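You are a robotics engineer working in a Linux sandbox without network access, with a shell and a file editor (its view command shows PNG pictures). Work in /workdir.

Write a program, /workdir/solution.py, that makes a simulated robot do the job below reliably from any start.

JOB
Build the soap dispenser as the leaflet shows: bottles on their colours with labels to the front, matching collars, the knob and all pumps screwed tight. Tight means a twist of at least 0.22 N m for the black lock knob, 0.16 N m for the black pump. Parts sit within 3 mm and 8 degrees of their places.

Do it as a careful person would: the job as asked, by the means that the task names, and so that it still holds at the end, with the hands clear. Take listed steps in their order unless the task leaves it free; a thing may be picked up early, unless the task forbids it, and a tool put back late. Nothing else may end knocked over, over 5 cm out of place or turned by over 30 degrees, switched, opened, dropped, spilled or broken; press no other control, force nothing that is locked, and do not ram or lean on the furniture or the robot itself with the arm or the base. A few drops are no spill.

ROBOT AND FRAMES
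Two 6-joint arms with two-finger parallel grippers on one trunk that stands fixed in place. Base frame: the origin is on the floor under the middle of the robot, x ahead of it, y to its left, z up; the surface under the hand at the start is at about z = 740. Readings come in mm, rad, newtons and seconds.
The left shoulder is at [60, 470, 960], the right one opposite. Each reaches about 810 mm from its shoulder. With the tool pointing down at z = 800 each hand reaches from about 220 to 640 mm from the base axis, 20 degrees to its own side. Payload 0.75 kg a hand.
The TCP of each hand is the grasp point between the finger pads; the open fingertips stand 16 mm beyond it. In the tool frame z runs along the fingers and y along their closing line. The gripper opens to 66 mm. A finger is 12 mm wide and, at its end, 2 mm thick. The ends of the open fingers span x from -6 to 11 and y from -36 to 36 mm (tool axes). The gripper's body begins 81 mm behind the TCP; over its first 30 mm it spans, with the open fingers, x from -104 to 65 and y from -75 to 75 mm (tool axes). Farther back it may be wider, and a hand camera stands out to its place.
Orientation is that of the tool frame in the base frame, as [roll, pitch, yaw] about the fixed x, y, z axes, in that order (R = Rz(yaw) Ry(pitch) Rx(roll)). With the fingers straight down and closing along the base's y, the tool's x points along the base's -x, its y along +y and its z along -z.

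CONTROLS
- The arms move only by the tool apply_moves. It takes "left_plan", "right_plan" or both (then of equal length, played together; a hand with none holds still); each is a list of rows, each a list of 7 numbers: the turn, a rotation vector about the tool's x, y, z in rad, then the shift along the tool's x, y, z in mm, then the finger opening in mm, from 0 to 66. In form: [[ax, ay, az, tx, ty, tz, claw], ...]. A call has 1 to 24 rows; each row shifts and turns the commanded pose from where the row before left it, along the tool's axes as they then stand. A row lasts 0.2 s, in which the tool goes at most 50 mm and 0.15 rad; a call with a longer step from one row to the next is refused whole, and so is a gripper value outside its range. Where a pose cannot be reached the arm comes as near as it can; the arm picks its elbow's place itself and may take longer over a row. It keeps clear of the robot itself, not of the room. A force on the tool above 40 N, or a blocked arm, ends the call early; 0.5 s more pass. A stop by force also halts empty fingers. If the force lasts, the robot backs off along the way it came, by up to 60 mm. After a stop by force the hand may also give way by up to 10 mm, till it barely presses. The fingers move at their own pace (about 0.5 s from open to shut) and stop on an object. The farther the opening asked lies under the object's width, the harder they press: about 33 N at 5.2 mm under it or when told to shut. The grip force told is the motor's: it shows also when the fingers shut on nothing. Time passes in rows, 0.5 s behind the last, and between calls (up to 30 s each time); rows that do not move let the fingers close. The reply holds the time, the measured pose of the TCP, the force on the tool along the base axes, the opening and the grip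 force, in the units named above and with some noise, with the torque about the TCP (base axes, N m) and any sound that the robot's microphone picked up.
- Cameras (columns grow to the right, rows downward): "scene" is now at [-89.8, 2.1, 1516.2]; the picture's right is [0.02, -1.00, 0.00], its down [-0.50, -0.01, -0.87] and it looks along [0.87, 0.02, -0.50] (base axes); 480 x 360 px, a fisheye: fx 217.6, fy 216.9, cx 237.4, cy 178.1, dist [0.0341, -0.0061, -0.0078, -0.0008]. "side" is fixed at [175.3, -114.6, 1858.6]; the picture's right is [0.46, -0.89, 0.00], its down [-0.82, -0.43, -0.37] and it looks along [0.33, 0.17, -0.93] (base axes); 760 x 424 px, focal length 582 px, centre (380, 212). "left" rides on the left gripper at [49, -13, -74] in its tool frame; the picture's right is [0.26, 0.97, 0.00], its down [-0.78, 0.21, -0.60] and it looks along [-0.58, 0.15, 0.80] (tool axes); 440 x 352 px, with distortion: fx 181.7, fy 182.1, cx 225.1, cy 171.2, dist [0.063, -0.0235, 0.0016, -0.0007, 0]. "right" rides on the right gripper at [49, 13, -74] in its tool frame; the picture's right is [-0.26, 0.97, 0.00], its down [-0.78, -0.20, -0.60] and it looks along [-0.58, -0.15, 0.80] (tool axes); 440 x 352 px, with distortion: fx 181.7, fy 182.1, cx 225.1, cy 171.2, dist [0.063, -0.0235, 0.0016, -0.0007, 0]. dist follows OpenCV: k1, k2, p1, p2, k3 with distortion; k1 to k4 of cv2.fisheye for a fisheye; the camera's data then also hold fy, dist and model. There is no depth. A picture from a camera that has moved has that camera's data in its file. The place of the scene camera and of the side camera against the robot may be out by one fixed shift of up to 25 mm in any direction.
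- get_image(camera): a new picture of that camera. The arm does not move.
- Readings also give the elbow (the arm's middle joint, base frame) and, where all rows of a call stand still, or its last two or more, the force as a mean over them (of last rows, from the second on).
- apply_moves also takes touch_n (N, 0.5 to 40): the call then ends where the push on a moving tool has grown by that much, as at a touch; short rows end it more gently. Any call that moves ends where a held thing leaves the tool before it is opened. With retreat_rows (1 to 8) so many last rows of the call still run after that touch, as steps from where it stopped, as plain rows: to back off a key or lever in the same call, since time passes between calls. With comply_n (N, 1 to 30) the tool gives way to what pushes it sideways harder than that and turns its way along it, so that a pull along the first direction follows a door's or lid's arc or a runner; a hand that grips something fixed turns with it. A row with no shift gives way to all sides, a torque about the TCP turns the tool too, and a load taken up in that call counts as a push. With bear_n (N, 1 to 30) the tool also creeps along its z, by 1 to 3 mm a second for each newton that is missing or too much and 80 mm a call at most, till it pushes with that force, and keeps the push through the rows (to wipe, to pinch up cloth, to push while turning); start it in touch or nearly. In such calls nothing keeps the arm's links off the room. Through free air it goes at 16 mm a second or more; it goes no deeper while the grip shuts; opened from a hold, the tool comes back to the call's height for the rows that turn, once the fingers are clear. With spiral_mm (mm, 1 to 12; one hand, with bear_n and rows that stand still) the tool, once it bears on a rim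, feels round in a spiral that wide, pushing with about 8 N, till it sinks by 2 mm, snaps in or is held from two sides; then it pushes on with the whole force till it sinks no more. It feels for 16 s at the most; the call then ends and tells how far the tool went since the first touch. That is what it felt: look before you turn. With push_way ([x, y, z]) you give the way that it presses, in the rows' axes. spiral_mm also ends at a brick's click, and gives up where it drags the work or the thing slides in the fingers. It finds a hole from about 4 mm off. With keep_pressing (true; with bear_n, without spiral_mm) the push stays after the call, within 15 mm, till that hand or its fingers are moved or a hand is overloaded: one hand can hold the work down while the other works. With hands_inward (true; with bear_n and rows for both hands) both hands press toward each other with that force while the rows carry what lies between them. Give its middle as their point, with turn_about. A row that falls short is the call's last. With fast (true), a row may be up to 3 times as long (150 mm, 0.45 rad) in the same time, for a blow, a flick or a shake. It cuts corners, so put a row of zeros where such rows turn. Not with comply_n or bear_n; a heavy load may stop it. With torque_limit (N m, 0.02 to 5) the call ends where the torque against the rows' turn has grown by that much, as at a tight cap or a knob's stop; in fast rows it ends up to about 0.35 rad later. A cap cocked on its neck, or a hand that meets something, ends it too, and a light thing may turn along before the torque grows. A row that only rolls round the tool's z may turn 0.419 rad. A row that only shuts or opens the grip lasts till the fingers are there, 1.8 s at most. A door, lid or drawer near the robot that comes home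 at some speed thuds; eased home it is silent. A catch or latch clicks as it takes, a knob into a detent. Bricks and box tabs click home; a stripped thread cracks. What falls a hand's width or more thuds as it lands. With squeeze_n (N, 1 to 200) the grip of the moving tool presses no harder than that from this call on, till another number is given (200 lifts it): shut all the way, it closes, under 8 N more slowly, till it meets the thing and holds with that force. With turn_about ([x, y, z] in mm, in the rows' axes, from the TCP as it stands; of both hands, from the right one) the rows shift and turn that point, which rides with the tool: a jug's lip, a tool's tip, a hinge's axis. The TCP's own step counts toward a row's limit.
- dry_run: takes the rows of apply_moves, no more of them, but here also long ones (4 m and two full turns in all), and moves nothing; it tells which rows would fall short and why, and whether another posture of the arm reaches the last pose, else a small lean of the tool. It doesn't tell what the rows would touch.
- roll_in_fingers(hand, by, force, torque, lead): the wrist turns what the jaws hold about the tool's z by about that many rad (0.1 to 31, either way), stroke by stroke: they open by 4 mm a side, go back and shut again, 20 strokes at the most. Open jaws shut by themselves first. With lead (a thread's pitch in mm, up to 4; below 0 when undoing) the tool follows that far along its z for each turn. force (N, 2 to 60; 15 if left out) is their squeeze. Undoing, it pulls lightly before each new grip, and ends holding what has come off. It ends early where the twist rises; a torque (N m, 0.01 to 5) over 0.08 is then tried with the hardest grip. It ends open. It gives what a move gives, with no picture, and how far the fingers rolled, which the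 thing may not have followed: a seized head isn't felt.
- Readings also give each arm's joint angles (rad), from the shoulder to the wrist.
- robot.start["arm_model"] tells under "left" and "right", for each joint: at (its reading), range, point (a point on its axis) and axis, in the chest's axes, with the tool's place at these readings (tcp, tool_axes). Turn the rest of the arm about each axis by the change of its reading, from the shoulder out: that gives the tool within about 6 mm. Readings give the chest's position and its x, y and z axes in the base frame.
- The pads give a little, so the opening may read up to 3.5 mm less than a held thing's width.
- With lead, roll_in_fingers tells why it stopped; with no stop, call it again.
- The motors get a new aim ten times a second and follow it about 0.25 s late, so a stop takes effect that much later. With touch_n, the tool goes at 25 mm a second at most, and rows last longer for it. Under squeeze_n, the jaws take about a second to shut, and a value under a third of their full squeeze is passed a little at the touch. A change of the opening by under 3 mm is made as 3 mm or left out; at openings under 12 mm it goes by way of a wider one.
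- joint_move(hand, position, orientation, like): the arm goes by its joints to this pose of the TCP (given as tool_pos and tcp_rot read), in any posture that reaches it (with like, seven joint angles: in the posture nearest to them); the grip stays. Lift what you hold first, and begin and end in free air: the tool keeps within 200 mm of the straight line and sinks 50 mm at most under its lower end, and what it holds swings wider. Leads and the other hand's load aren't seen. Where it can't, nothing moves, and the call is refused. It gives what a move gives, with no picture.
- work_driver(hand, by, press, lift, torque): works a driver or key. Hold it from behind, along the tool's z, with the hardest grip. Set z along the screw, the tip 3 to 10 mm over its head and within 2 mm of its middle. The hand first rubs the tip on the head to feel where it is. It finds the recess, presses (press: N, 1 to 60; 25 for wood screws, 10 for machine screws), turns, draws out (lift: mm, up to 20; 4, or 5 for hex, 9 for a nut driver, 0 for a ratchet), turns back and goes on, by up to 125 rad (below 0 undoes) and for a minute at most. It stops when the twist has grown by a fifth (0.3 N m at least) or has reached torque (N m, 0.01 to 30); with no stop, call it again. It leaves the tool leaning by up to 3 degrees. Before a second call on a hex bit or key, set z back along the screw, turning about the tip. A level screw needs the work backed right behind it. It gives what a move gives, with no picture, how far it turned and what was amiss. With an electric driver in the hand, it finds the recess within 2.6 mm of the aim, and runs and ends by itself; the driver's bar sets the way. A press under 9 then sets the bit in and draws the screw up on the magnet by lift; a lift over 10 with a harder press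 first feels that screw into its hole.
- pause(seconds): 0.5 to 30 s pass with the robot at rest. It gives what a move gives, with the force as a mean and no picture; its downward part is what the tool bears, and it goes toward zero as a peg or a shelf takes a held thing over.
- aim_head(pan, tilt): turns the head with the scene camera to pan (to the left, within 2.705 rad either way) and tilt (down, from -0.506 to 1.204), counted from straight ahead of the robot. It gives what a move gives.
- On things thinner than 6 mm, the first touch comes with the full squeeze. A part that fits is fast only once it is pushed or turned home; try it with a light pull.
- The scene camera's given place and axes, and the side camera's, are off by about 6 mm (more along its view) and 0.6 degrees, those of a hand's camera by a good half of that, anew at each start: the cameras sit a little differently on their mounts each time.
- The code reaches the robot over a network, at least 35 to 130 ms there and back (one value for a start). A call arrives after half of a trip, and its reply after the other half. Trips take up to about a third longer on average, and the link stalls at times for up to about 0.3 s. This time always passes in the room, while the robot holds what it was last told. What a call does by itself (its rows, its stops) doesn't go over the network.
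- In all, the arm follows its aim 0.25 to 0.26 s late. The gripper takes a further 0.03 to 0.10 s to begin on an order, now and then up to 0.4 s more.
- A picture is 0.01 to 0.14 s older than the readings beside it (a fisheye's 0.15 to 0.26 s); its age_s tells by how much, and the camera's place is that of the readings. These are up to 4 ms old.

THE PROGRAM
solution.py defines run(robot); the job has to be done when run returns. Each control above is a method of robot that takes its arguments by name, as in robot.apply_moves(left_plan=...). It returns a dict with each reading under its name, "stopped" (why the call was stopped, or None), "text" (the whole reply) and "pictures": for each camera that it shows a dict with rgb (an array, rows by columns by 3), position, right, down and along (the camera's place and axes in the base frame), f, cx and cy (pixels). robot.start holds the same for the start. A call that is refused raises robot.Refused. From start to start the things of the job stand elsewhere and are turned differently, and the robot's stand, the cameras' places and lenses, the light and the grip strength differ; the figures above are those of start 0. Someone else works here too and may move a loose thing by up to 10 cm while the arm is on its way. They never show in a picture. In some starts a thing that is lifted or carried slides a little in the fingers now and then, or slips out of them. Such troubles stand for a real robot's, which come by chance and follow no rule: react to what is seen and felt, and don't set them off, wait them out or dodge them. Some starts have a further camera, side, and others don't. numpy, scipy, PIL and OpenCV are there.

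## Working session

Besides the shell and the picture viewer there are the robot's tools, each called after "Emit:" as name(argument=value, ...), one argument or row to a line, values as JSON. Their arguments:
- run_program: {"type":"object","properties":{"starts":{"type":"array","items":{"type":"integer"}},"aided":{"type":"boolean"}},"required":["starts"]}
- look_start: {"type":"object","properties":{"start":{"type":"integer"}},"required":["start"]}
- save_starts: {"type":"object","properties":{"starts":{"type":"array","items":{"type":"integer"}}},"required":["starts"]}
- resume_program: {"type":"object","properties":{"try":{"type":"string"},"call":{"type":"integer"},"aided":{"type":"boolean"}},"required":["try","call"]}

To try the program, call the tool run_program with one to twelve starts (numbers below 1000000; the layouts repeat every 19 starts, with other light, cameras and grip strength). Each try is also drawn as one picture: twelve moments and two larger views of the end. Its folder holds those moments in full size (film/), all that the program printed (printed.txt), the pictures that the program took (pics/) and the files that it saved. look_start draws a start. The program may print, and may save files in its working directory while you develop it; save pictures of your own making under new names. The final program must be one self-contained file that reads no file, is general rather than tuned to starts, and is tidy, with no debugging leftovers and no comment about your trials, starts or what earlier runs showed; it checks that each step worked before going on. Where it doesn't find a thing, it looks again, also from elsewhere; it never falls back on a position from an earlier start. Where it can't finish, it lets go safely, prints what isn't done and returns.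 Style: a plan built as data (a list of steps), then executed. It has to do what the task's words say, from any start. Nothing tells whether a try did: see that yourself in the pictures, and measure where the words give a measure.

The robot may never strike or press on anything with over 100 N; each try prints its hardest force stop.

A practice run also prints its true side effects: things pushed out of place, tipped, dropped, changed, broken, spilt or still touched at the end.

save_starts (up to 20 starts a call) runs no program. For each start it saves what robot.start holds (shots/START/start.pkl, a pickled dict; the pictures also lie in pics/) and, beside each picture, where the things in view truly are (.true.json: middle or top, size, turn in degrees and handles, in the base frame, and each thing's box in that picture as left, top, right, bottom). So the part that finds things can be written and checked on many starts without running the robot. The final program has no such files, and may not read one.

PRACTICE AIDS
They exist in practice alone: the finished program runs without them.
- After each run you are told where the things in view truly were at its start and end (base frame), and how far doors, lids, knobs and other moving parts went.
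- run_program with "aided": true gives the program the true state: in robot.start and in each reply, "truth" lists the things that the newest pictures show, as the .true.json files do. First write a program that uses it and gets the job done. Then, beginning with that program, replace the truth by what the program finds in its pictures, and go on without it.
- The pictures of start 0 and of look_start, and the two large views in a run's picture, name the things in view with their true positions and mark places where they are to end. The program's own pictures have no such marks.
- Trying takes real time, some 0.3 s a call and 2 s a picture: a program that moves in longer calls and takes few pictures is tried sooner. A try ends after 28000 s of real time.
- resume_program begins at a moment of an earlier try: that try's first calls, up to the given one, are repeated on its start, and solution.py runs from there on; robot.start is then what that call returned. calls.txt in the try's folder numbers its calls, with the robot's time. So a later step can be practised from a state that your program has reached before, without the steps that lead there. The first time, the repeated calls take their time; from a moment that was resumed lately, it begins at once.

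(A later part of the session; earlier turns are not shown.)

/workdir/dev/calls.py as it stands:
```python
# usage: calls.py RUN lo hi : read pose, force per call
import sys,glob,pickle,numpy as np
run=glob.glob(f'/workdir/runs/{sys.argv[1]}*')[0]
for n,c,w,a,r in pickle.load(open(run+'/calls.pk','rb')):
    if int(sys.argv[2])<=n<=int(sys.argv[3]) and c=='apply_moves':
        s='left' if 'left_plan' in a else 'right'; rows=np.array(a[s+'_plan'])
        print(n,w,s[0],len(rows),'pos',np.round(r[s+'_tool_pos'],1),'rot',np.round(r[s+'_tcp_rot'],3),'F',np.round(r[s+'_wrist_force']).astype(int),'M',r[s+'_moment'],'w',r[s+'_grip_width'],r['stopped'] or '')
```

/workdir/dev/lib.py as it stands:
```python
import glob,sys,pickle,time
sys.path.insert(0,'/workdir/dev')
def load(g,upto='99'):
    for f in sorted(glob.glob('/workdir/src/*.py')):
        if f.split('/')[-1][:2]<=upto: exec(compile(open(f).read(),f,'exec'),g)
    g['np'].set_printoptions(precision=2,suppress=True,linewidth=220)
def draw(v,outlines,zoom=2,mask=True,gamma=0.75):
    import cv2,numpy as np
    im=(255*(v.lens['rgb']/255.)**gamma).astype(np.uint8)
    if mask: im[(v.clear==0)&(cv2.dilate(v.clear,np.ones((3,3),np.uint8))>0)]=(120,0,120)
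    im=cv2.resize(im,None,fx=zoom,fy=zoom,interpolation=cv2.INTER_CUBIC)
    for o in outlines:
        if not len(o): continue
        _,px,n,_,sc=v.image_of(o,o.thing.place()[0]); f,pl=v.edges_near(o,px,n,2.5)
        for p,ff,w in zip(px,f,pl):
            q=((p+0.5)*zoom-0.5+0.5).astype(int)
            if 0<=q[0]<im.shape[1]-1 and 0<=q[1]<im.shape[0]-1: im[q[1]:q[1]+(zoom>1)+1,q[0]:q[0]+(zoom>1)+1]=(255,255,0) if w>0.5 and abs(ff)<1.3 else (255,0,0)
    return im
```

```bash
cd /workdir; cat src/30_shapes.py; cat dev/exp_knob.py; ls runs | tail -12; ls dev
```

```text
# ---------------------------------------------------------------- shapes (mm, each in its own frame)

TABLE = 740.0
COLOURS = ("orange", "green", "blue")
BOTTLES, COLLARS = ([f"{colour} {part}" for colour in COLOURS] for part in ("bottle", "collar"))
TINTS = (*COLOURS, "black", "white", "wood", "metal", "shade")
METAL = TINTS.index("metal")
POCKET_X = {"orange": -85.0, "green": 0.0, "blue": 85.0}
POCKET_Y, POST_Y = -16.0, 40.0
FLOOR, WALL_TOP, SHOULDERS, PLATE_TOP, NECK_TOP, STUD_TOP = 10.0, 24.0, 110.0, 114.0, 137.0, 128.0
PLATFORM_EDGE = 180.0
RACK_HOLES, RACK_TOP, REST_TOP = (-74.0, 0.0, 74.0), 108.0, 14.0


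class Solid:
    """A box or an upright rod. Holes are (x, y, radius); a traced solid's outline is sought in pictures."""

    def __init__(self, tint, x, y, z, is_rod=False, bevel=0.0, holes=(), traced=True, pitch=0.0):
        spans = np.array([x, y, z], float)
        self.tint, self.is_rod, self.bevel, self.traced = tint, is_rod, bevel, traced
        self.half = (spans[:, 1] - spans[:, 0]) / 2
        self.frame = frame(rx(pitch), spans.mean(1))
        self.holes = [(np.array(hole[:2]) - spans.mean(1)[:2], hole[2]) for hole in holes]

    def rim(self, corners, height, facing):
        """Edges round a prism: both ends, and the normals of the two faces that meet there."""
        corners = np.c_[corners, np.zeros(len(corners))]
        ends = np.roll(corners, -1, 0)
        sides = facing * unit(np.cross(ends - corners, UP))
        edges = [(a + up * height * UP, b + up * height * UP, n, up * UP)
                 for up in (-1, 1) for a, b, n in zip(corners, ends, sides)]
        if facing > 0 and height > 0.5:
            edges += [(a - height * UP, a + height * UP, n, m) for a, n, m in zip(corners, sides, np.roll(sides, 1, 0))]
        return edges

    def edge_samples(self):
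        """Rows of point, tangent, two face normals and bevel."""
        core = self.half - self.bevel
        corners = circle(core[0]) if self.is_rod else np.array([[1, 1], [-1, 1], [-1, -1], [1, -1]]) * core[:2]
        edges = [(*edge, self.bevel) for edge in self.rim(corners, core[2], 1)]
        for centre, radius in self.holes:
            edges += [(*edge, 0.0) for edge in self.rim(centre + circle(radius), self.half[2], -1)]
        R, rows = self.frame[:3, :3], []
        for a, b, first, second, bevel in edges:
            count = int(np.clip(norm(b - a) / 2.5, 1, 10 if self.is_rod else 50))
            rows += [[*apply(self.frame, a + (b - a) * (k + 0.5) / count), *R @ (b - a) / count,
                      *R @ first, *R @ second, bevel] for k in range(count)]
        return np.array(rows)

    def skin(self):
        """Points on the solid's sides."""
        levels = np.linspace(-self.half[2], self.half[2], int(self.half[2] / 8) + 2)
        if self.is_rod:
            ring = circle(self.half[0], 10 if self.half[0] > 4 else 3)
        else:
            xs, ys = (np.linspace(-half, half, int(half / 9) + 2) for half in self.half[:2])
            ring = [(x, y) for x in xs for y in ys if x in xs[[0, -1]] or y in ys[[0, -1]]]
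        return apply(self.frame, [(*point, z) for point in ring for z in levels])


def circle(radius, count=40):
    angles = np.arange(count) * 2 * np.pi / count
    return radius * np.c_[np.cos(angles), np.sin(angles)]


def about(middle, half):
    return middle - half, middle + half


def rod(tint, radius, z, at=(0, 0), **more):
    return Solid(tint, about(at[0], radius), about(at[1], radius), z, is_rod=True, **more)


class Shape:
    def __init__(self, solids):
        self.solids, self.tints = solids, np.array([TINTS.index(solid.tint or "metal") for solid in solids])
        traced = [(k, solid.edge_samples()) for k, solid in enumerate(solids) if solid.traced]
        self.edges = np.vstack([rows for _, rows in traced] or [np.zeros((0, 13))])
        self.owner = np.array([k for k, rows in traced for _ in rows], int)
        self.skin = np.vstack([solid.skin() for solid in solids if solid.half.min() > 0.5])

    def outline(self, eye):
        """The edge samples that form outlines as seen from eye: points, tangents, outward ways, solids."""
        sight = eye - self.edges[:, :3]
        chosen = (np.sum(self.edges[:, 6:9] * sight, 1) > 0) != (np.sum(self.edges[:, 9:12] * sight, 1) > 0)
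        edges = self.edges[chosen]
        outward = unit(np.cross(edges[:, 3:6], sight[chosen]))
        outward *= np.sign(np.sum(outward * (edges[:, 6:9] + edges[:, 9:12]), 1))[:, None]
        return edges[:, :3] + edges[:, 12:] * outward, edges[:, 3:6], outward, self.owner[chosen]


def faced(tint, x, y, z, side_tint=None, **more):
    """A solid of which only the top face is traced."""
    return [Solid(side_tint, x, y, (z[0], z[1] - 0.1), traced=False, **more), Solid(tint, x, y, (z[1] - 0.1, z[1]), **more)]


def stand_shape():
    solids = [Solid("metal", (-130, 130), (-55, 55), (0, FLOOR), traced=False),
              rod("metal", 7, (FLOOR, SHOULDERS), (0, POST_Y), traced=False),
              rod("metal", 4, (SHOULDERS, STUD_TOP), (0, POST_Y), traced=False)]
    for colour, x in POCKET_X.items():
        solids.append(Solid(colour, about(x, 23.2), about(POCKET_Y, 23.2), (FLOOR, FLOOR + 0.4)))
        for side in (-28.25, 28.25):
            solids += faced("metal", about(x + side, 1.5), about(POCKET_Y, 29.75), (FLOOR, WALL_TOP), "metal")
            solids += faced("metal", about(x, 29.75), about(POCKET_Y + side, 1.5), (FLOOR, WALL_TOP), "metal")
    return Shape(solids)


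def bottle_shape(colour, *label):
    return Shape([Solid(colour, (-26, 26), (-26, 26), (0, 100), bevel=3.2),
                  rod(colour, 11.8, (100, 127), bevel=0.8), rod("shade", 9.75, (127, 127.1)), *label])


SHAPES = {
    "stand": stand_shape(),
    "plate": Shape(faced("metal", (-119.6, 119.6), (-26.7, 26.7), (0, 4), holes=[(x, 0, 13.2) for x in POCKET_X.values()])
                   + faced("metal", (-15.9, 15.9), (26.7, 69.8), (0, 4), holes=[(0, POST_Y - POCKET_Y, 5)])),
    "rest": Shape([*(Solid("wood", about(x, 8), (-35, 35), (0, REST_TOP - 0.5), traced=False) for x in (-52, 52)),
                   Solid("wood", (-44, 44), (-12, 12), (0, 8), traced=False)]),
    "knob": Shape([rod("black", 14, (0, 18.2), bevel=2.2)]),
    "pump": Shape([rod("black", 16.4, (-0.2, 18.8), bevel=2.2), rod("black", 11.5, (32.7, 44), bevel=1.2),
                   Solid("black", (-4.2, 4.2), (-34, 0), (36.5, 43), bevel=1.5), rod("metal", 4.5, (18, 32), traced=False),
                   rod("white", 5.5, (-23, 0)), rod("white", 2.5, (-94, -23))]),
    "rack": Shape([Solid("wood", (-110, 110), (-22, 22), (96, RACK_TOP), bevel=1.0),
                   Solid("wood", (-110, 110), (-35, 35), (0, 8.5), bevel=1.5),
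                   Solid("wood", (-110, -102), (-22, 22), (8, 96)), Solid("wood", (102, 110), (-22, 22), (8, 96))]),
    "leaflet": Shape([Solid("white", (-210, 210), about(-29, 1), about(132.5, 148.5), pitch=-0.47),
                      Solid("white", (-200, 200), (-20, 96), (0, 100), traced=False)]),
    "room": Shape([Solid("black", (-300, PLATFORM_EDGE), (-620, 620), (770, 828), traced=False)]),
    "dispenser": Shape([Solid(None, (-120, 120), (-45, 55), (0, 135), traced=False)]),
    "wall": Shape([Solid(None, (-300, 1000), (-5, 5), (TABLE, 1600), traced=False)]),
    **{f"{colour} bottle": bottle_shape(colour) for colour in COLOURS},
    **{f"{colour} collar": Shape([rod(colour, 19.8, (0.2, 8.8), holes=[(0, 0, 12.7)])]) for colour in COLOURS},
}
LABELLED = {f"{colour} bottle": bottle_shape(colour, Solid("white", (-20, 20), (-26.3, -26), (28, 84.5))) for colour in COLOURS}


class Scenery:
    """The solids of the known things at their places, for casting rays and measuring clearance."""

    def __init__(self, things):
        things = [thing for thing in things if thing.known]
        self.solids = [solid for thing in things for solid in thing.shape.solids]
        self.frames = np.vstack([thing.pose() @ [solid.frame for solid in thing.shape.solids] for thing in things])
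        self.half = np.array([solid.half for solid in self.solids])
        self.is_rod = np.array([solid.is_rod for solid in self.solids])
        self.tints = np.concatenate([*(thing.shape.tints for thing in things), [METAL]])
        counts = np.cumsum([0] + [len(thing.shape.solids) for thing in things])
        self.first = dict(zip(things, counts))

    def first_hits(self, eye, targets):
        """For the ray from eye through each target, the index of the solid that it meets first (or -1) and how far off."""
        ways, nearest, hits = unit(targets - eye), np.full(len(targets), np.inf), np.full(len(targets), -1)
        for k, solid in enumerate(self.solids):
            R, centre = self.frames[k, :3, :3], self.frames[k, :3, 3]
            near = np.flatnonzero(norm(centre - eye) ** 2 - np.maximum(ways @ (centre - eye), 0) ** 2 < solid.half @ solid.half)
            if not len(near):
                continue
            origin, way, half = (eye - centre) @ R, ways[near] @ R + 1e-12, solid.half - 0.3 * solid.bevel
            low, high = (-np.sign(way) * half - origin) / way, (np.sign(way) * half - origin) / way
            enter, leave = low.max(1), high.min(1)
            if solid.is_rod:
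                a, b = np.sum(way[:, :2] ** 2, 1), way[:, :2] @ origin[:2]
                root = np.sqrt(np.maximum(b * b - a * (origin[:2] @ origin[:2] - half[0] ** 2), 0))
                enter, leave = np.maximum(enter, (-b - root) / a), np.minimum(leave, (-b + root) / a)
            met = (enter < leave) & (enter > 0) & (enter < nearest[near])
            for middle, radius in solid.holes:
                met &= np.max([norm(origin[:2] + way[:, :2] * t[:, None] - middle) for t in (enter, leave)], 0) > radius
            nearest[near[met]], hits[near[met]] = enter[met], k
        return hits, nearest

    def gaps(self, points, radii=0.0, cap=30.0, floor=TABLE):
        """How far balls are from the nearest solid or the table, up to cap."""
        radii = np.broadcast_to(radii, points.shape[:-1]).ravel()
        flat = points.reshape(-1, 3)
        gaps = np.minimum(flat[:, 2] - floor - radii, cap)
        low, high = (flat - radii[:, None]).min(0), (flat + radii[:, None]).max(0)
        extent = np.einsum("kij,kj->ki", np.abs(self.frames[:, :3, :3]), self.half) + cap
        centres = self.frames[:, :3, 3]
        for k in np.flatnonzero(np.all((centres - extent < high) & (centres + extent > low), 1) & (self.half.min(1) > 0.5)):
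            near = np.flatnonzero(flat[:, 2] - radii < centres[k, 2] + extent[k, 2])
            beyond = np.abs((flat[near] - centres[k]) @ self.frames[k, :3, :3])
            if self.is_rod[k]:
                beyond[:, 0], beyond[:, 1] = np.hypot(beyond[:, 0], beyond[:, 1]), -1e3
            beyond -= self.half[k]
            gaps[near] = np.minimum(gaps[near], norm(np.maximum(beyond, 0)) + np.minimum(beyond.max(1), 0) - radii[near])
        return gaps.reshape(points.shape[:-1])
def perform(cell,step):
    stand,thing=cell.thing('stand'),cell.thing('knob'); arms=list(cell.arms.values()); rng=np.random.default_rng(1)
    seats=Seats(stand,np.array([frame(rz(y),(0,POST_Y,STUD_TOP-6)) for y in np.arange(12)*np.pi/6]),(6,))
    mv=lambda:plan_move(arms,cell.scenery(thing),thing,seats,seats._replace(poses=[]))
    m=mv(); take(cell,thing,m.arm,m.grasp); m=mv(); arm=m.arm
    seat=lambda:stand.pose()@m.seat
    goal=lambda h:lifted(seat(),h)@inverse(thing.pose())@arm.pose()
    rel=lambda:thing.pose()[:3,3]-seat()[:3,3]
    cell.travel(arm,goal(21)); cell.look(arm)
    tip=lambda:apply(inverse(arm.pose())@thing.pose(),(0,0,0))
    aim(cell,arm,lambda:goal(12),tip(),0.6)
    for k in range(14):
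        off=np.r_[rng.uniform(-2,2,2),0]*(k>0)
        if k%4==3: cell.look(arm)
        arm.settle(shifted(goal(11),off),0.8,tip()); a=rel()
        arm.go(lifted(arm.pose(),4.0-rel()[2]),4.0,free=False); b=rel(); F=arm.reading('wrist_force')
        s=f"TRIAL {k} hover {_f(a)} touch {_f(b)} Fz {F[2]:.0f}"
        if k%2:
            g=lifted(arm.pose(),2.5-rel()[2]); t=_D.t
            for lo,hi in ((2,6),(6,11),(11,16)):
                an=np.arange(24)*np.pi/4; R=np.linspace(lo,hi,24)
                arm.follow([arm.trimmed(joints_for(arm.side,g),shifted(g,r*np.array([np.cos(x),np.sin(x),0])),tip()) for x,r in zip(an,R)],free=False)
                s+=f" wig{hi} {_f(rel())} Fz {arm.reading('wrist_force')[2]:.0f}"
                if rel()[2]<4.3: break
            arm.go(lifted(arm.pose(),-1.5-rel()[2]),4.0,free=False); s+=f" press {_f(rel())} {_D.t-t:.0f}s"
        else:
            arm.go(lifted(arm.pose(),-1.5-rel()[2]),4.0,free=False); s+=f" press {_f(rel())} Fz {arm.reading('wrist_force')[2]:.0f}"
            if rel()[2]>3:
                t=_D.t; r=cell.link.call('apply_moves',**{arm.side+'_plan':[[0,0,0,0,0,0,0]]*3},bear_n=6,spiral_mm=5,push_way=(-arm.read_pose()[2,:3]).tolist())
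                arm.command=arm.read_pose()
                s+=f" spiral {_f(rel())} {_D.t-t:.0f}s Fz {arm.reading('wrist_force')[2]:.0f} "+' | '.join(l for l in r['text'].split('\n') if not l.startswith(('left_','right_','t:','chest','head','left joints','right joints','taken')))[:300]
        _say(s)
        arm.go(lifted(arm.pose(),19-rel()[2]),8.0,free=False)
    cell.look(arm)
    raise _Stop
030_start57
030_start65
030_start66
030_start74
031_start76
031_start79
031_start80
031_start84
031_start85
031_start90
031_start93
031_start94
allfake.sh
ba.py
c1.py
c2.py
c3.py
calls.py
cam.py
col.py
e1.py
e2.py
e3.py
e4.py
e5.py
ed.py
exp_knob.py
explib.py
fake.py
fing.py
fitkin.py
geo.py
geo4.py
harness.py
joints.py
kin.py
layouts.py
lib.py
m1.py
m2.py
m3.py
m4.py
m5.py
m6.py
m7.py
m8.py
m9.py
mech.py
mk.sh
moved.py
replay.py
show.py
snap.py
stat.py
t1.py
t10.py
t11.py
t12.py
t13.py
t14.py
t15.py
t16.py
t17.py
t18.py
t19.py
t2.py
t20.py
t20b.py
t21.py
t22.py
t23.py
t3.py
t4.py
t5.py
t6.py
t7.py
t8.py
t9.py
tr.py
view.py
w2.py
worlds.pkl
worlds.py
worlds_old.pkl
worlds_raw.pkl
```

```bash
cd /workdir; grep -n "STEP\|TROUBLE\|>>" runs/031_start84/trace.txt | cut -c1-260 | head -50; python3 dev/calls.py 031_start84 328 345 | cut -c1-260
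```

```text
9:#21 t81 STEP -1
29:#46 t128 STEP 0 stand the blue bottle on its colour
46:#72 t166 STEP 1 stand the green bottle on its colour
63:#97 t196 STEP 2 stand the orange bottle on its colour
81:#120 t225 STEP 3 lay the lock plate over the necks
99:#148 t264 STEP 4 set the lock knob on the post
117:#173 t302 STEP 5 screw the lock knob tight
176:#247 t415    >> tighten>on stopped in row 3 (right hand): the torque grew by the amount asked; the commanded pose is now the measured one
184:#254 t420 STEP 6 put the blue collar on its bottle
201:#276 t450 STEP 7 put the green collar on its bottle
218:#303 t487 STEP 8 put the orange collar on its bottle
235:#333 t521 STEP 9 set a pump into the orange bottle
238:#337 t532    >> take stops so far: 1, the hardest at 54 N | stopped in row 6 (right hand): the force on the tool passed its limit at 54 N (the readings are from after the stop); the commanded pose is now the measured one
240:#339 t534    >> take>settle stops so far: 2, the hardest at 54 N | stopped in row 5 (right hand): the force on the tool passed its limit at 52 N (the readings are from after the stop); the commanded pose is now the measured one
243:#340 t536  TROUBLE the fingers missed the pump
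248:#346 t546  TROUBLE the pump is not as it was seen
274:#381 t588 STEP 10 screw the pump of the orange bottle tight
309:#427 t648 STEP 11 set a pump into the green bottle
313:#429 t652  TROUBLE the pump is not as it was seen
339:#466 t695 STEP 12 screw the pump of the green bottle tight
357:#491 t741    >> tighten>on stops so far: 2, the hardest at 54 N | stopped in row 12 (right hand): the torque grew by the amount asked; the commanded pose is now the measured one
365:#498 t746 STEP 13 set a pump into the blue bottle
390:#526 t785 STEP 14 screw the pump of the blue bottle tight
328 put>dip l 3 pos [371.5 -11.2 875.2] rot [-3.124 -0.272 -1.833] F [-4  7  9] M [0.1, 0.13, -0.03] w 37.6 
330 put>let_go l 1 pos [371.4 -11.2 875.1] rot [-3.124 -0.27  -1.827] F [0 1 4] M [-0.07, 0.16, 0.01] w 37.6 
331 put>let_go>grip l 1 pos [371.7 -10.9 875. ] rot [-3.122 -0.269 -1.829] F [1 0 1] M [0.01, 0.07, 0.01] w 60.5 
332 put>let_go l 5 pos [375.7   3.6 917.1] rot [-3.131 -0.264 -1.826] F [ 1 -3 -3] M [-0.17, -0.05, 0.04] w 60.5 
334 take>travel>park l 24 pos [ 246.2  579.8 1060.9] rot [3.138 0.007 2.515] F [3 1 2] M [0.06, -0.14, -0.03] w 60.5 
335 take>travel r 12 pos [ 465.7 -482.5  939.1] rot [ 3.088  0.262 -1.176] F [-7  1 -1] M [0.0, 0.19, 0.07] w 53.9 
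337 take r 6 pos [ 463.9 -473.7  905.4] rot [-3.142  0.232 -1.176] F [-6  0 -1] M [0.0, -0.18, -0.07] w 53.9 stopped in row 6 (right hand): the force on the tool passed its limit at 54 N (the readings are from after the stop); the commanded pose is now the mea
339 take>settle r 5 pos [ 457.6 -476.   904.6] rot [-3.121  0.208 -1.211] F [-3  0  4] M [-0.02, -0.03, -0.07] w 54.1 stopped in row 5 (right hand): the force on the tool passed its limit at 52 N (the readings are from after the stop); the commanded pose is no
340 take>grip r 1 pos [ 459.6 -475.4  907.2] rot [-3.11   0.206 -1.203] F [ 3 -1  2] M [0.05, 0.22, 0.0] w 0.0 
341 recover>recover>let_go r 1 pos [ 454.7 -476.2  908.6] rot [-3.11   0.197 -1.218] F [ 9 -2  1] M [0.1, 0.17, 0.03] w 0.0 
342 recover>recover>let_go>grip r 1 pos [ 453.4 -476.6  907.8] rot [-3.114  0.196 -1.22 ] F [ 7 -2  0] M [-0.01, 0.16, 0.04] w 24.0 
343 recover>recover>let_go r 5 pos [ 445.6 -490.7  967.4] rot [-3.094  0.164 -1.241] F [ 0  1 -4] M [-0.01, -0.2, -0.07] w 24.0 
344 take>travel r 24 pos [ 451.5 -451.8  937.3] rot [-3.051  0.243  2.103] F [0 0 3] M [0.02, 0.12, -0.03] w 54.1 
345 take>travel r 2 pos [ 452.3 -449.3  937.2] rot [-3.086  0.274  1.969] F [ 0 -1  1] M [0.04, -0.04, 0.0] w 54.1 
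```

```bash
cd /workdir; cat dev/show.py dev/calls.py dev/snap.py dev/replay.py | head -120
```

```text
# usage: show.py RUN from_step to_step [names to keep in look lines]
import sys,re,glob
run=glob.glob(f'/workdir/runs/{sys.argv[1]}*')[0]; lo,hi=int(sys.argv[2]),int(sys.argv[3]); keep=sys.argv[4].split(',') if len(sys.argv)>4 else None
on=lo<0; n=0; mx=int(sys.argv[5]) if len(sys.argv)>5 else 90
for l in open(run+'/trace.txt'):
    m=re.search(r'STEP (\d+)',l)
    if m: on=lo<=int(m[1])<=hi
    if not on: continue
    l=l.rstrip()
    if ' look ' in l:
        if keep is None or keep==['']: continue
        m=re.match(r'(.*? [\d.]+s )(.*)',l); parts=[p.strip() for p in m[2].split('  ') if p.strip()]
        l=m[1]+'  '.join(p for p in parts if any(p.lstrip('^').startswith(k) for k in keep) or p.startswith('NEW') or '!' in p)
    print(re.sub(r'(?<=\S) {3,}',' ',l)[:230]); n+=1
    if n>=mx: break
# usage: calls.py RUN lo hi : read pose, force per call
import sys,glob,pickle,numpy as np
run=glob.glob(f'/workdir/runs/{sys.argv[1]}*')[0]
for n,c,w,a,r in pickle.load(open(run+'/calls.pk','rb')):
    if int(sys.argv[2])<=n<=int(sys.argv[3]) and c=='apply_moves':
        s='left' if 'left_plan' in a else 'right'; rows=np.array(a[s+'_plan'])
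        print(n,w,s[0],len(rows),'pos',np.round(r[s+'_tool_pos'],1),'rot',np.round(r[s+'_tcp_rot'],3),'F',np.round(r[s+'_wrist_force']).astype(int),'M',r[s+'_moment'],'w',r[s+'_grip_width'],r['stopped'] or '')


# ---- development harness
import pickle as _pk, io as _io, time as _tm, traceback as _tb, os as _os
_G=globals()
_NAMES={'dispenser stand':'stand','orange shampoo bottle':'orange bottle','green conditioner bottle':'green bottle','blue shower gel bottle':'blue bottle','lock plate':'plate','black lock knob':'knob','black pump':'pump','oak plate rest':'rest','oak pump rack':'rack'}
def _table():
    t={k:v for k,v in _G.items() if isinstance(v,type) and not k.startswith('_') and k not in('Rotation',)}
    t.update({'S'+k:v for k,v in SHAPES.items()}); t.update({'L'+k:v for k,v in LABELLED.items()}); return t
View.__getstate__=lambda s:{k:v for k,v in s.__dict__.items() if k not in('light','contrast','likeness','lens')}|{'lens':{k:v for k,v in s.lens.items() if k!='rgb'}}
Link.__getstate__=lambda s:{'readings':{k:v for k,v in s.readings.items() if k not in('pictures','truth')}}
def dump_state(obj,path):
    ids={id(v):k for k,v in _table().items()}
    class P(_pk.Pickler):
        def persistent_id(s,o): return ids.get(id(o))
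    with open(path,'wb') as f: P(f).dump(obj)
def load_state(path):
    t=_table()
    class U(_pk.Unpickler):
        def persistent_load(s,k): return t[k]
    return U(open(path,'rb')).load()
def short(k): return k[:2]+k.split()[-1][:2] if ' ' in k else k[:4]
def centre_of(t):
    off={'plate':[0,21.5,2],'pump':[0,-9,-25],'stand':[0,0,64],'rack':[0,0,54],'leaflet':[0,0,132],'knob':[0,0,9],'rest':[0,0,7]}.get(t.kind,[0,0,63.5 if 'bottle' in t.kind else 4.5])
    return apply(t.pose(),off)
def error_of(t,truth):
    c=centre_of(t); ts=[x for x in truth if _NAMES.get(x['name'],x['name'])==t.kind]
    if not ts: return None
    x=min(ts,key=lambda x:norm(x['centre']-c)); per={'rack':180,'knob':1e-9}.get(t.kind,1e-9 if 'collar' in t.kind else 90 if 'bottle' in t.kind and len(t.shape.solids)==3 else 360)
    return c-x['centre'],((np.degrees(heading(t.pose()))-x['yaw']+per/2)%per-per/2)*(x['tilt']<20),x
def tell(cell,seen,truth):
    out=[]
    for t,(m,n) in seen.items():
        e=error_of(t,truth) if truth else None; tilt=np.degrees(np.arccos(min(1,t.pose()[2,2])))
        s=f"{'^' if isinstance(t.carrier,Calibration) else ''}{short(t.kind)}{'!' if t.astray else ''} {m:.2f}/{n}"
        if e: s+=f" ({e[0][0]:.0f},{e[0][1]:.0f},{e[0][2]:.0f}|{e[1]:.0f}"+(f" t{tilt:.0f}:{e[2]['tilt']}" if max(tilt,e[2]['tilt'])>1.5 else '')+')'
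        out.append(s)
    return '  '.join(out)
# helpers: replay a saved look
import os; os.environ['OMP_NUM_THREADS']=os.environ['OPENBLAS_NUM_THREADS']='1'
from lib import *; load(globals(),'99'); exec(open('/workdir/dev/snap.py').read())
class Still:
    def __init__(s,cam,pic): s.r={'pictures':{cam:pic}}
    def get_image(s,camera): return s.r
def replay(run,n):
    d=glob.glob(f'/workdir/runs/{run}*')[0]; cell,cam,pic,truth,seek=load_state(f'{d}/snaps/look{n}.pk')
    cell.link.robot=Still(cam,pic); return cell,cam,pic,truth,[cell.things[k] for k in seek]
def shot(cell,view,zoom=2,things=None):
    sc=Scenery(cell.things); view.refresh()
    return draw(view,[view.trace(t,sc) for t in things or cell.things if t.known and len(t.shape.edges) and t.kind!='leaflet'],zoom)
def relook(run,n,zoom=2,before=False):
    cell,cam,pic,truth,seek=replay(run,n); arm=cell.arms[cam]; keep={}; g=globals(); O=g['observe']
    def ob(view,things,belief):
        keep['view']=view
        if before: keep['before']=shot(cell,view,zoom)
        keep['seen']=O(view,things,belief); return keep['seen']
    g['observe']=ob
    try: t=time.time(); cell.look(arm,seek); dt=time.time()-t
    finally: g['observe']=O
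    print(run,n,f'{dt:.1f}s',tell(cell,keep['seen'],truth))
    return cell,keep
def save(ims,cols=2,name='/tmp/v.png',width=1300):
    h,w=ims[0].shape[:2]; ims=ims+[np.zeros_like(ims[0])]*(-len(ims)%cols)
    im=np.vstack([np.hstack(ims[k:k+cols]) for k in range(0,len(ims),cols)])
    if im.shape[1]>width: im=cv2.resize(im,None,fx=width/im.shape[1],fy=width/im.shape[1],interpolation=cv2.INTER_AREA)
    cv2.imwrite(name,im[...,::-1])
if __name__=='__main__':
    ims=[]
    for a in sys.argv[1:]:
        run,n=a.split(':'); cell,k=relook(run,int(n)); ims.append(shot(cell,k['view']))
    save(ims,min(2,len(ims)))
```

```bash
cd /workdir; sed -n 235,256p runs/031_start84/trace.txt | cut -c1-330; sed -n 309,318p runs/031_start84/trace.txt | cut -c1-330; cd dev; python3 replay.py 031_start84:336 031_start84:338 | cut -c1-300
```

```text
#333 t521 STEP 9 set a pump into the orange bottle
#333 t521  plan pump right h0 cost 0.9 lean 0.25 
#336 t530   look r take 0.4s  rack 0.91/139 (4,0,0|0)  orbo 0.47/27 (5,0,0|1)  grbo 0.53/31 (3,-1,1|0)  blbo 0.68/53 (4,-1,0|0)  stan 0.50/34 (3,-3,-0|-1)  plat 0.43/61 (3,-0,-0|-1)  orco 0.82/11 (3,0,-1|0)  grco 0.62/16 (3,-2,-0|0)  blco 0.50/20 (3,-2,-0|0)  pump 0.83/66 (14,-6,-1|91)  pump 0.94/58 (12,-8,-0|84)  pump 0.97/39 (
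#337 t532    >> take stops so far: 1, the hardest at 54 N | stopped in row 6 (right hand): the force on the tool passed its limit at 54 N (the readings are from after the stop); the commanded pose is now the measured one
#338 t532   look r take 0.4s  rack 0.89/125 (3,-1,0|0)  orbo 0.52/32 (5,0,0|0)  grbo 0.62/36 (3,-1,1|0)  blbo 0.73/57 (4,-1,0|0)  stan 0.23/27 (3,-3,-0|-1)  plat 0.54/57 (3,-0,-0|-1)  orco 0.50/8 (3,0,-1|-0)  grco 0.84/15 (3,-2,-0|0)  blco 0.65/22 (3,-2,-0|-0)  pump 0.85/63 (12,-6,-1|90)  pump 0.94/55 (12,-8,-0|84)  pump 0.97/46
#339 t534    >> take>settle stops so far: 2, the hardest at 54 N | stopped in row 5 (right hand): the force on the tool passed its limit at 52 N (the readings are from after the stop); the commanded pose is now the measured one
#339 t534     settle [1] False off 10.4 58mrad z 36.9 q3 1.74
#340 t536     grip [1] 0 -> 0.0 F(3,-1,2) grip 18.6
#340 t536  TROUBLE the fingers missed the pump
#342 t538     grip [1] 24.0 -> 24.0 F(7,-2,0) grip 0.1
#343 t539  plan pump right h0 cost 0.2 lean 0.25 
#346 t546  SPOUT turned 95.0
#346 t546   look r take 1.5s  rack 0.91/57 (1,-2,0|-2)  pump 0.69/83 (-0,-1,-1|2)  pump! 0.29/32 (10,-9,-0|82)
#346 t546  TROUBLE the pump is not as it was seen
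#348 t549     grip [1] 54 -> 54.1 F(2,-0,-2) grip 0.0
#349 t549  plan pump right h0 cost 0.2 lean 0.25 
#351 t554   look r take 0.3s NEW pump rack 0.93/122 (1,-2,0|-2)  blbo 0.79/27 (4,-1,0|0)  stan 1.00/21 (3,-3,-0|-1)  pump 0.94/72 (0,-1,-0|-0)  pump 1.00/9 (10,-8,-1|82 t2:0)
#353 t556   look r take 0.3s  rack 0.97/111 (1,-2,0|-2)  pump 0.83/85 (0,-2,-1|0)  pump 0.47/26 (10,-9,-1|79)
#356 t559     settle [3] True off 1.1 5mrad z -1.2 q3 1.96
#357 t560     grip [1] 0 -> 32.0 F(-2,1,0) grip 24.4
#359 t563   look r take 0.7s  rack 0.97/117 (1,-1,0|-2)  blbo 0.70/49 (4,-1,0|0)  stan 0.93/23 (3,-3,-0|-1)  ^pump 0.82/67 (3,-1,-0|4 t6:4)  pump 0.75/64 (10,-9,-1|78)
#359 t563  plan pump right h0 cost 0.1 lean 0.17 
#427 t648 STEP 11 set a pump into the green bottle
#427 t648  plan pump right h0 cost 0.0 lean 0.00 
#429 t652  SPOUT turned 80.0
#429 t652   look r take 0.3s  rack 0.97/95 (1,-1,0|-2)  pump 0.58/67 (1,-1,-1|-2)
#429 t652  TROUBLE the pump is not as it was seen
#431 t654     grip [1] 54 -> 53.7 F(2,1,-1) grip 0.1
#432 t655  plan pump right h0 cost 0.0 lean 0.00 
#434 t658   look r take 0.2s  rack 1.00/90 (1,-1,0|-2)  blbo 0.78/19 (7,-2,0|0)  stan 0.70/21 (6,-3,-0|-1)  pump 0.91/70 (1,-1,-1|-1)
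#436 t660   look r take 0.2s  rack 1.00/73 (1,-1,0|-2)  pump 0.90/79 (1,-2,-1|-1)
#438 t662     settle [2] True off 1.0 25mrad z 0.8 q3 1.79
031_start84 336 0.4s rack 0.91/139 (4,0,0|0)  orbo 0.47/27 (5,0,0|1)  grbo 0.53/31 (3,-1,1|0)  blbo 0.68/53 (4,-1,0|0)  stan 0.50/34 (3,-3,-0|-1)  plat 0.43/61 (3,-0,-0|-1)  orco 0.82/11 (3,0,-1|0)  grco 0.62/16 (3,-2,-0|0)  blco 0.50/20 (3,-2,-0|0)  pump 0.83/66 (14,-6,-1|91)  pump 0.94/58 (12,-8,-
031_start84 338 0.5s rack 0.89/125 (3,-1,0|0)  orbo 0.52/32 (5,0,0|0)  grbo 0.62/36 (3,-1,1|0)  blbo 0.73/57 (4,-1,0|0)  stan 0.23/27 (3,-3,-0|-1)  plat 0.54/57 (3,-0,-0|-1)  orco 0.50/8 (3,0,-1|-0)  grco 0.84/15 (3,-2,-0|0)  blco 0.65/22 (3,-2,-0|-0)  pump 0.85/63 (12,-6,-1|90)  pump 0.94/55 (12,-8
```

View /tmp/v.png

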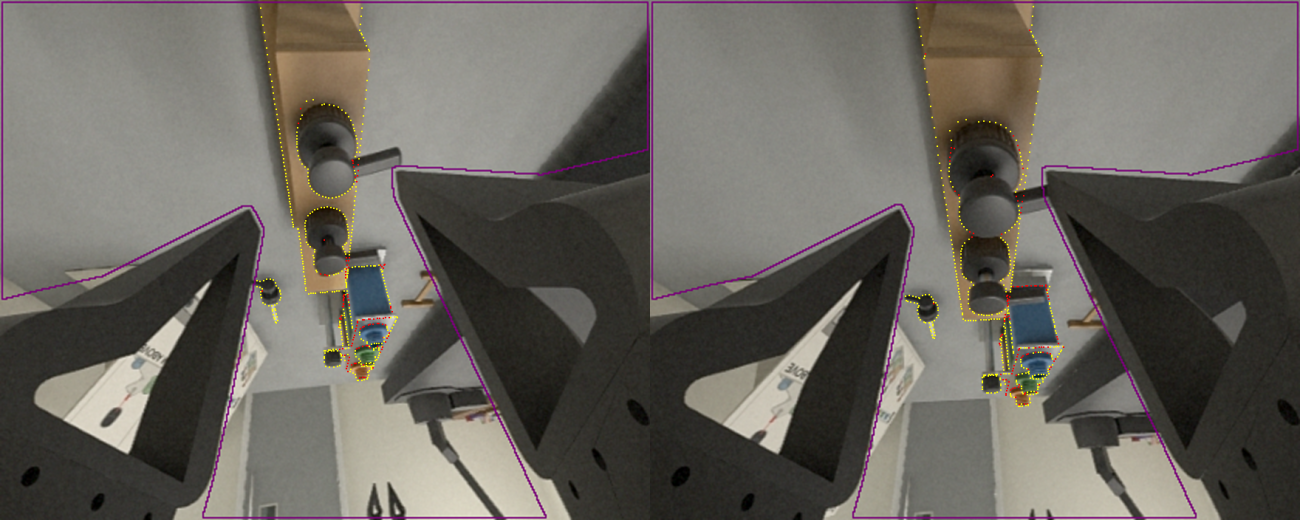

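```bash
cd /workdir; grep -n "#94[0-9] \|#95[0-2] " runs/031_start93/trace.txt | cut -c1-420 | sed 's/  \(orbo\|grbo\|blbo\|orco\|grco\|blco\|plat\|knob\) [^)]*)//g' | cut -c1-260; grep -n "#5[5-7][0-9] " runs/031_start76/trace.txt | sed 's/  \(orbo\|grbo\|blbo\|orco\|grco\|blco\|plat\|knob\) [^)]*)//g' | cut -c1-220; cd dev; python3 replay.py 031_start93:945 031_start93:947 031_start76:561 031_start76:566 >/dev/null
```

```text
588:#941 t1231   look r tighten 0.5s  stan 1.00/11 (-1,-3,0|-1)  pump 0.88/53 (1,-2,-0|0)  pump 0.98/85 (0,-1,-0|1)
589:#941 t1231  turned [np.float64(12.74), np.float64(13.35), np.float64(38.13)]
590:#941 t1231 STEP 13 set a pump into the blue bottle
591:#941 t1231  plan pump right h1 cost 7.3 lean -1.30 
592:#943 t1241   look r take 0.2s  rack 0.93/113 (-1,-2,1|0)  pump 0.85/127 (-2,-2,0|-0 t91:90)
593:#945 t1243   look r take 0.2s  rack 0.78/63 (-1,-1,1|0)  pump 0.74/123 (-2,-2,0|-0 t91:90)
594:#946 t1244    >> take>settle stops so far: 1, the hardest at 40 N | stopped in row 2 (right hand): the force on the tool passed its limit at 40 N (the readings are from after the stop); the commanded pose is now the measured one
595:#946 t1244     settle [1] False off 5.4 65mrad z 1.7 q3 2.09
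596:#947 t1245     grip [1] 0 -> 31.0 F(-0,-0,0) grip 33.0
597:#949 t1248   look r take 0.2s  rack 0.90/97 (-1,-1,1|0)  ^pump 0.95/101 (-2,-2,1|0 t92:92)
598:#949 t1248  plan pump right h1 cost 0.0 lean -1.31 
599:#952 t1256   look r put 0.5s  rack 1.00/12 (-1,-1,1|0)  stan 0.55/48 (-2,-2,0|-1)  ^pump 0.86/100 (1,-1,-1|-1 t4:3)  pump 0.93/13 (0,-1,-0|1)
345:#551 t867     lower [2] True (0.1,-1.1,-4.5) F(3,-4,1) w 37.9
346:#554 t870   look l put 0.5s  rack 0.79/75 (7,4,0|1)  stan 0.67/33 (3,8,0|2)  ^blco 0.90/20 (2,6,-0|-0)  pump 0.49/19 (5,4,0|-0 t91:90)  pump 0.89/29 (8,5,1|0 t91:90)  pump 0.92/39 (17,16,0|-113)
347:#556 t872     grip [1] 60 -> 60.1 F(0,-0,-1) grip 0.1
348:#558 t874   look l put>confirm 1.1s  rack 0.74/77  stan 0.57/40 (3,8,0|2)  pump 0.48/29 (5,4,0|-0 t91:90)  pump 0.88/25 (8,5,1|0 t91:90)  pump 1.00/32 (17,16,0|-113)
349:#558 t874     put [18] off (-1.0,-1.4,-0.1) turn (0.2,-0.2,-0.0)
350:#558 t874 STEP 9 set a pump into the blue bottle
351:#558 t874  plan pump right h1 cost 8.5 lean 1.00 via [ 340. -120.]
352:#561 t887  SPOUT turned 75.0
353:#561 t887   look r take 0.2s  rack 0.96/208 (7,4,0|1)  pump 0.98/38 (8,5,1|0 t91:90)  pump 0.65/102 (24,8,0|172)
354:#561 t887  TROUBLE the pump is not as it was seen
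355:#563 t889     grip [1] 48 -> 48.2 F(2,1,0) grip 0.0
356:#564 t890  plan pump right h1 cost 7.2 lean -1.00 via [ 340. -120.]
357:#566 t898  SPOUT turned 170.0
358:#566 t898   look r take 0.2s  rack 0.97/143 (6,4,0|1)  pump 0.71/96 (5,4,0|-0 t91:90)  pump 1.00/16 (8,5,1|0 t91:90)  pump 0.65/99 (6,4,-0|3)
359:#566 t898  TROUBLE the pump is not as it was seen
360:#568 t900     grip [1] 48 -> 48.2 F(-1,-4,1) grip 0.1
361:#569 t902  plan pump right h1 cost 9.0 lean 1.00 
362:#572 t910   look r take 0.4s  rack 0.91/229 (6,4,0|1)  stan 0.27/17 (2,7,0|2)  pump 1.00/12 (5,4,0|-0 t91:90)  pump 0.83/96 (6,4,-0|2)
363:#574 t912   look r take 1.1s  rack 0.89/143 (6,4,0|1)  stan 0.44/22 (3,7,0|2)  pump 0.73/11 (5,4,0|-0 t91:90)  pump 0.84/109 (6,4,-0|1)
364:#579 t918     settle [5] True off 0.6 11mrad z -0.9 q3 2.07Traceback (most recent call last):
  File "/workdir/dev/replay.py", line 32, in <module>
    run,n=a.split(':'); cell,k=relook(run,int(n)); ims.append(shot(cell,k['view']))
                               ~~~~~~^^^^^^^^^^^^
  File "/workdir/dev/replay.py", line 14, in relook
    cell,cam,pic,truth,seek=replay(run,n); arm=cell.arms[cam]; keep={}; g=globals(); O=g['observe']
                            ~~~~~~^^^^^^^
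  File "/workdir/dev/replay.py", line 8, in replay
    d=glob.glob(f'/workdir/runs/{run}*')[0]; cell,cam,pic,truth,seek=load_state(f'{d}/snaps/look{n}.pk')
                                                                     ~~~~~~~~~~^^^^^^^^^^^^^^^^^^^^^^^^^
  File "<string>", line 21, in load_state
FileNotFoundError: [Errno 2] No such file or directory: '/workdir/runs/031_start93/snaps/look947.pk'
```

View /tmp/v.png

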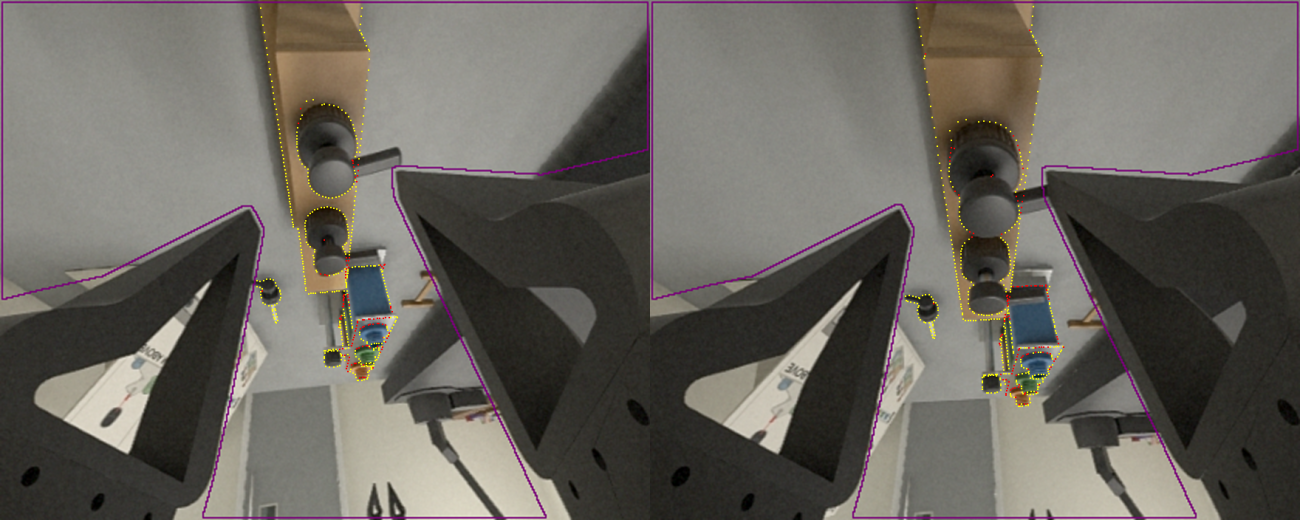

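```bash
cd /workdir/dev; python3 replay.py 031_start93:943 031_start93:945 031_start76:561 031_start76:566 >/dev/null; cd ..; python3 dev/calls.py 031_start93 942 948 | cut -c1-200
```

```text
942 take>travel r 17 pos [ 463.6 -465.8  823.2] rot [2.73  0.288 2.733] F [0 0 3] M [0.05, 0.1, 0.12] w 47.6 
944 take r 6 pos [ 490.3 -451.1  765.4] rot [2.747 0.274 2.704] F [-16  -2  20] M [-0.2, 0.68, -0.06] w 47.6 
946 take>settle r 2 pos [ 491.6 -451.7  765.5] rot [2.735 0.267 2.682] F [-3 -1  7] M [-0.18, 0.25, -0.16] w 47.3 stopped in row 2 (right hand): the force on the tool passed its limit at 40 N (the rea
947 take>grip r 1 pos [ 491.9 -452.6  765.8] rot [2.743 0.278 2.697] F [0 0 0] M [0.07, 0.0, -0.03] w 31.0 
948 take>lift r 11 pos [ 496.4 -458.5  875.1] rot [2.779 0.321 2.717] F [ 0  0 -5] M [0.01, -0.16, -0.08] w 31.0 
```

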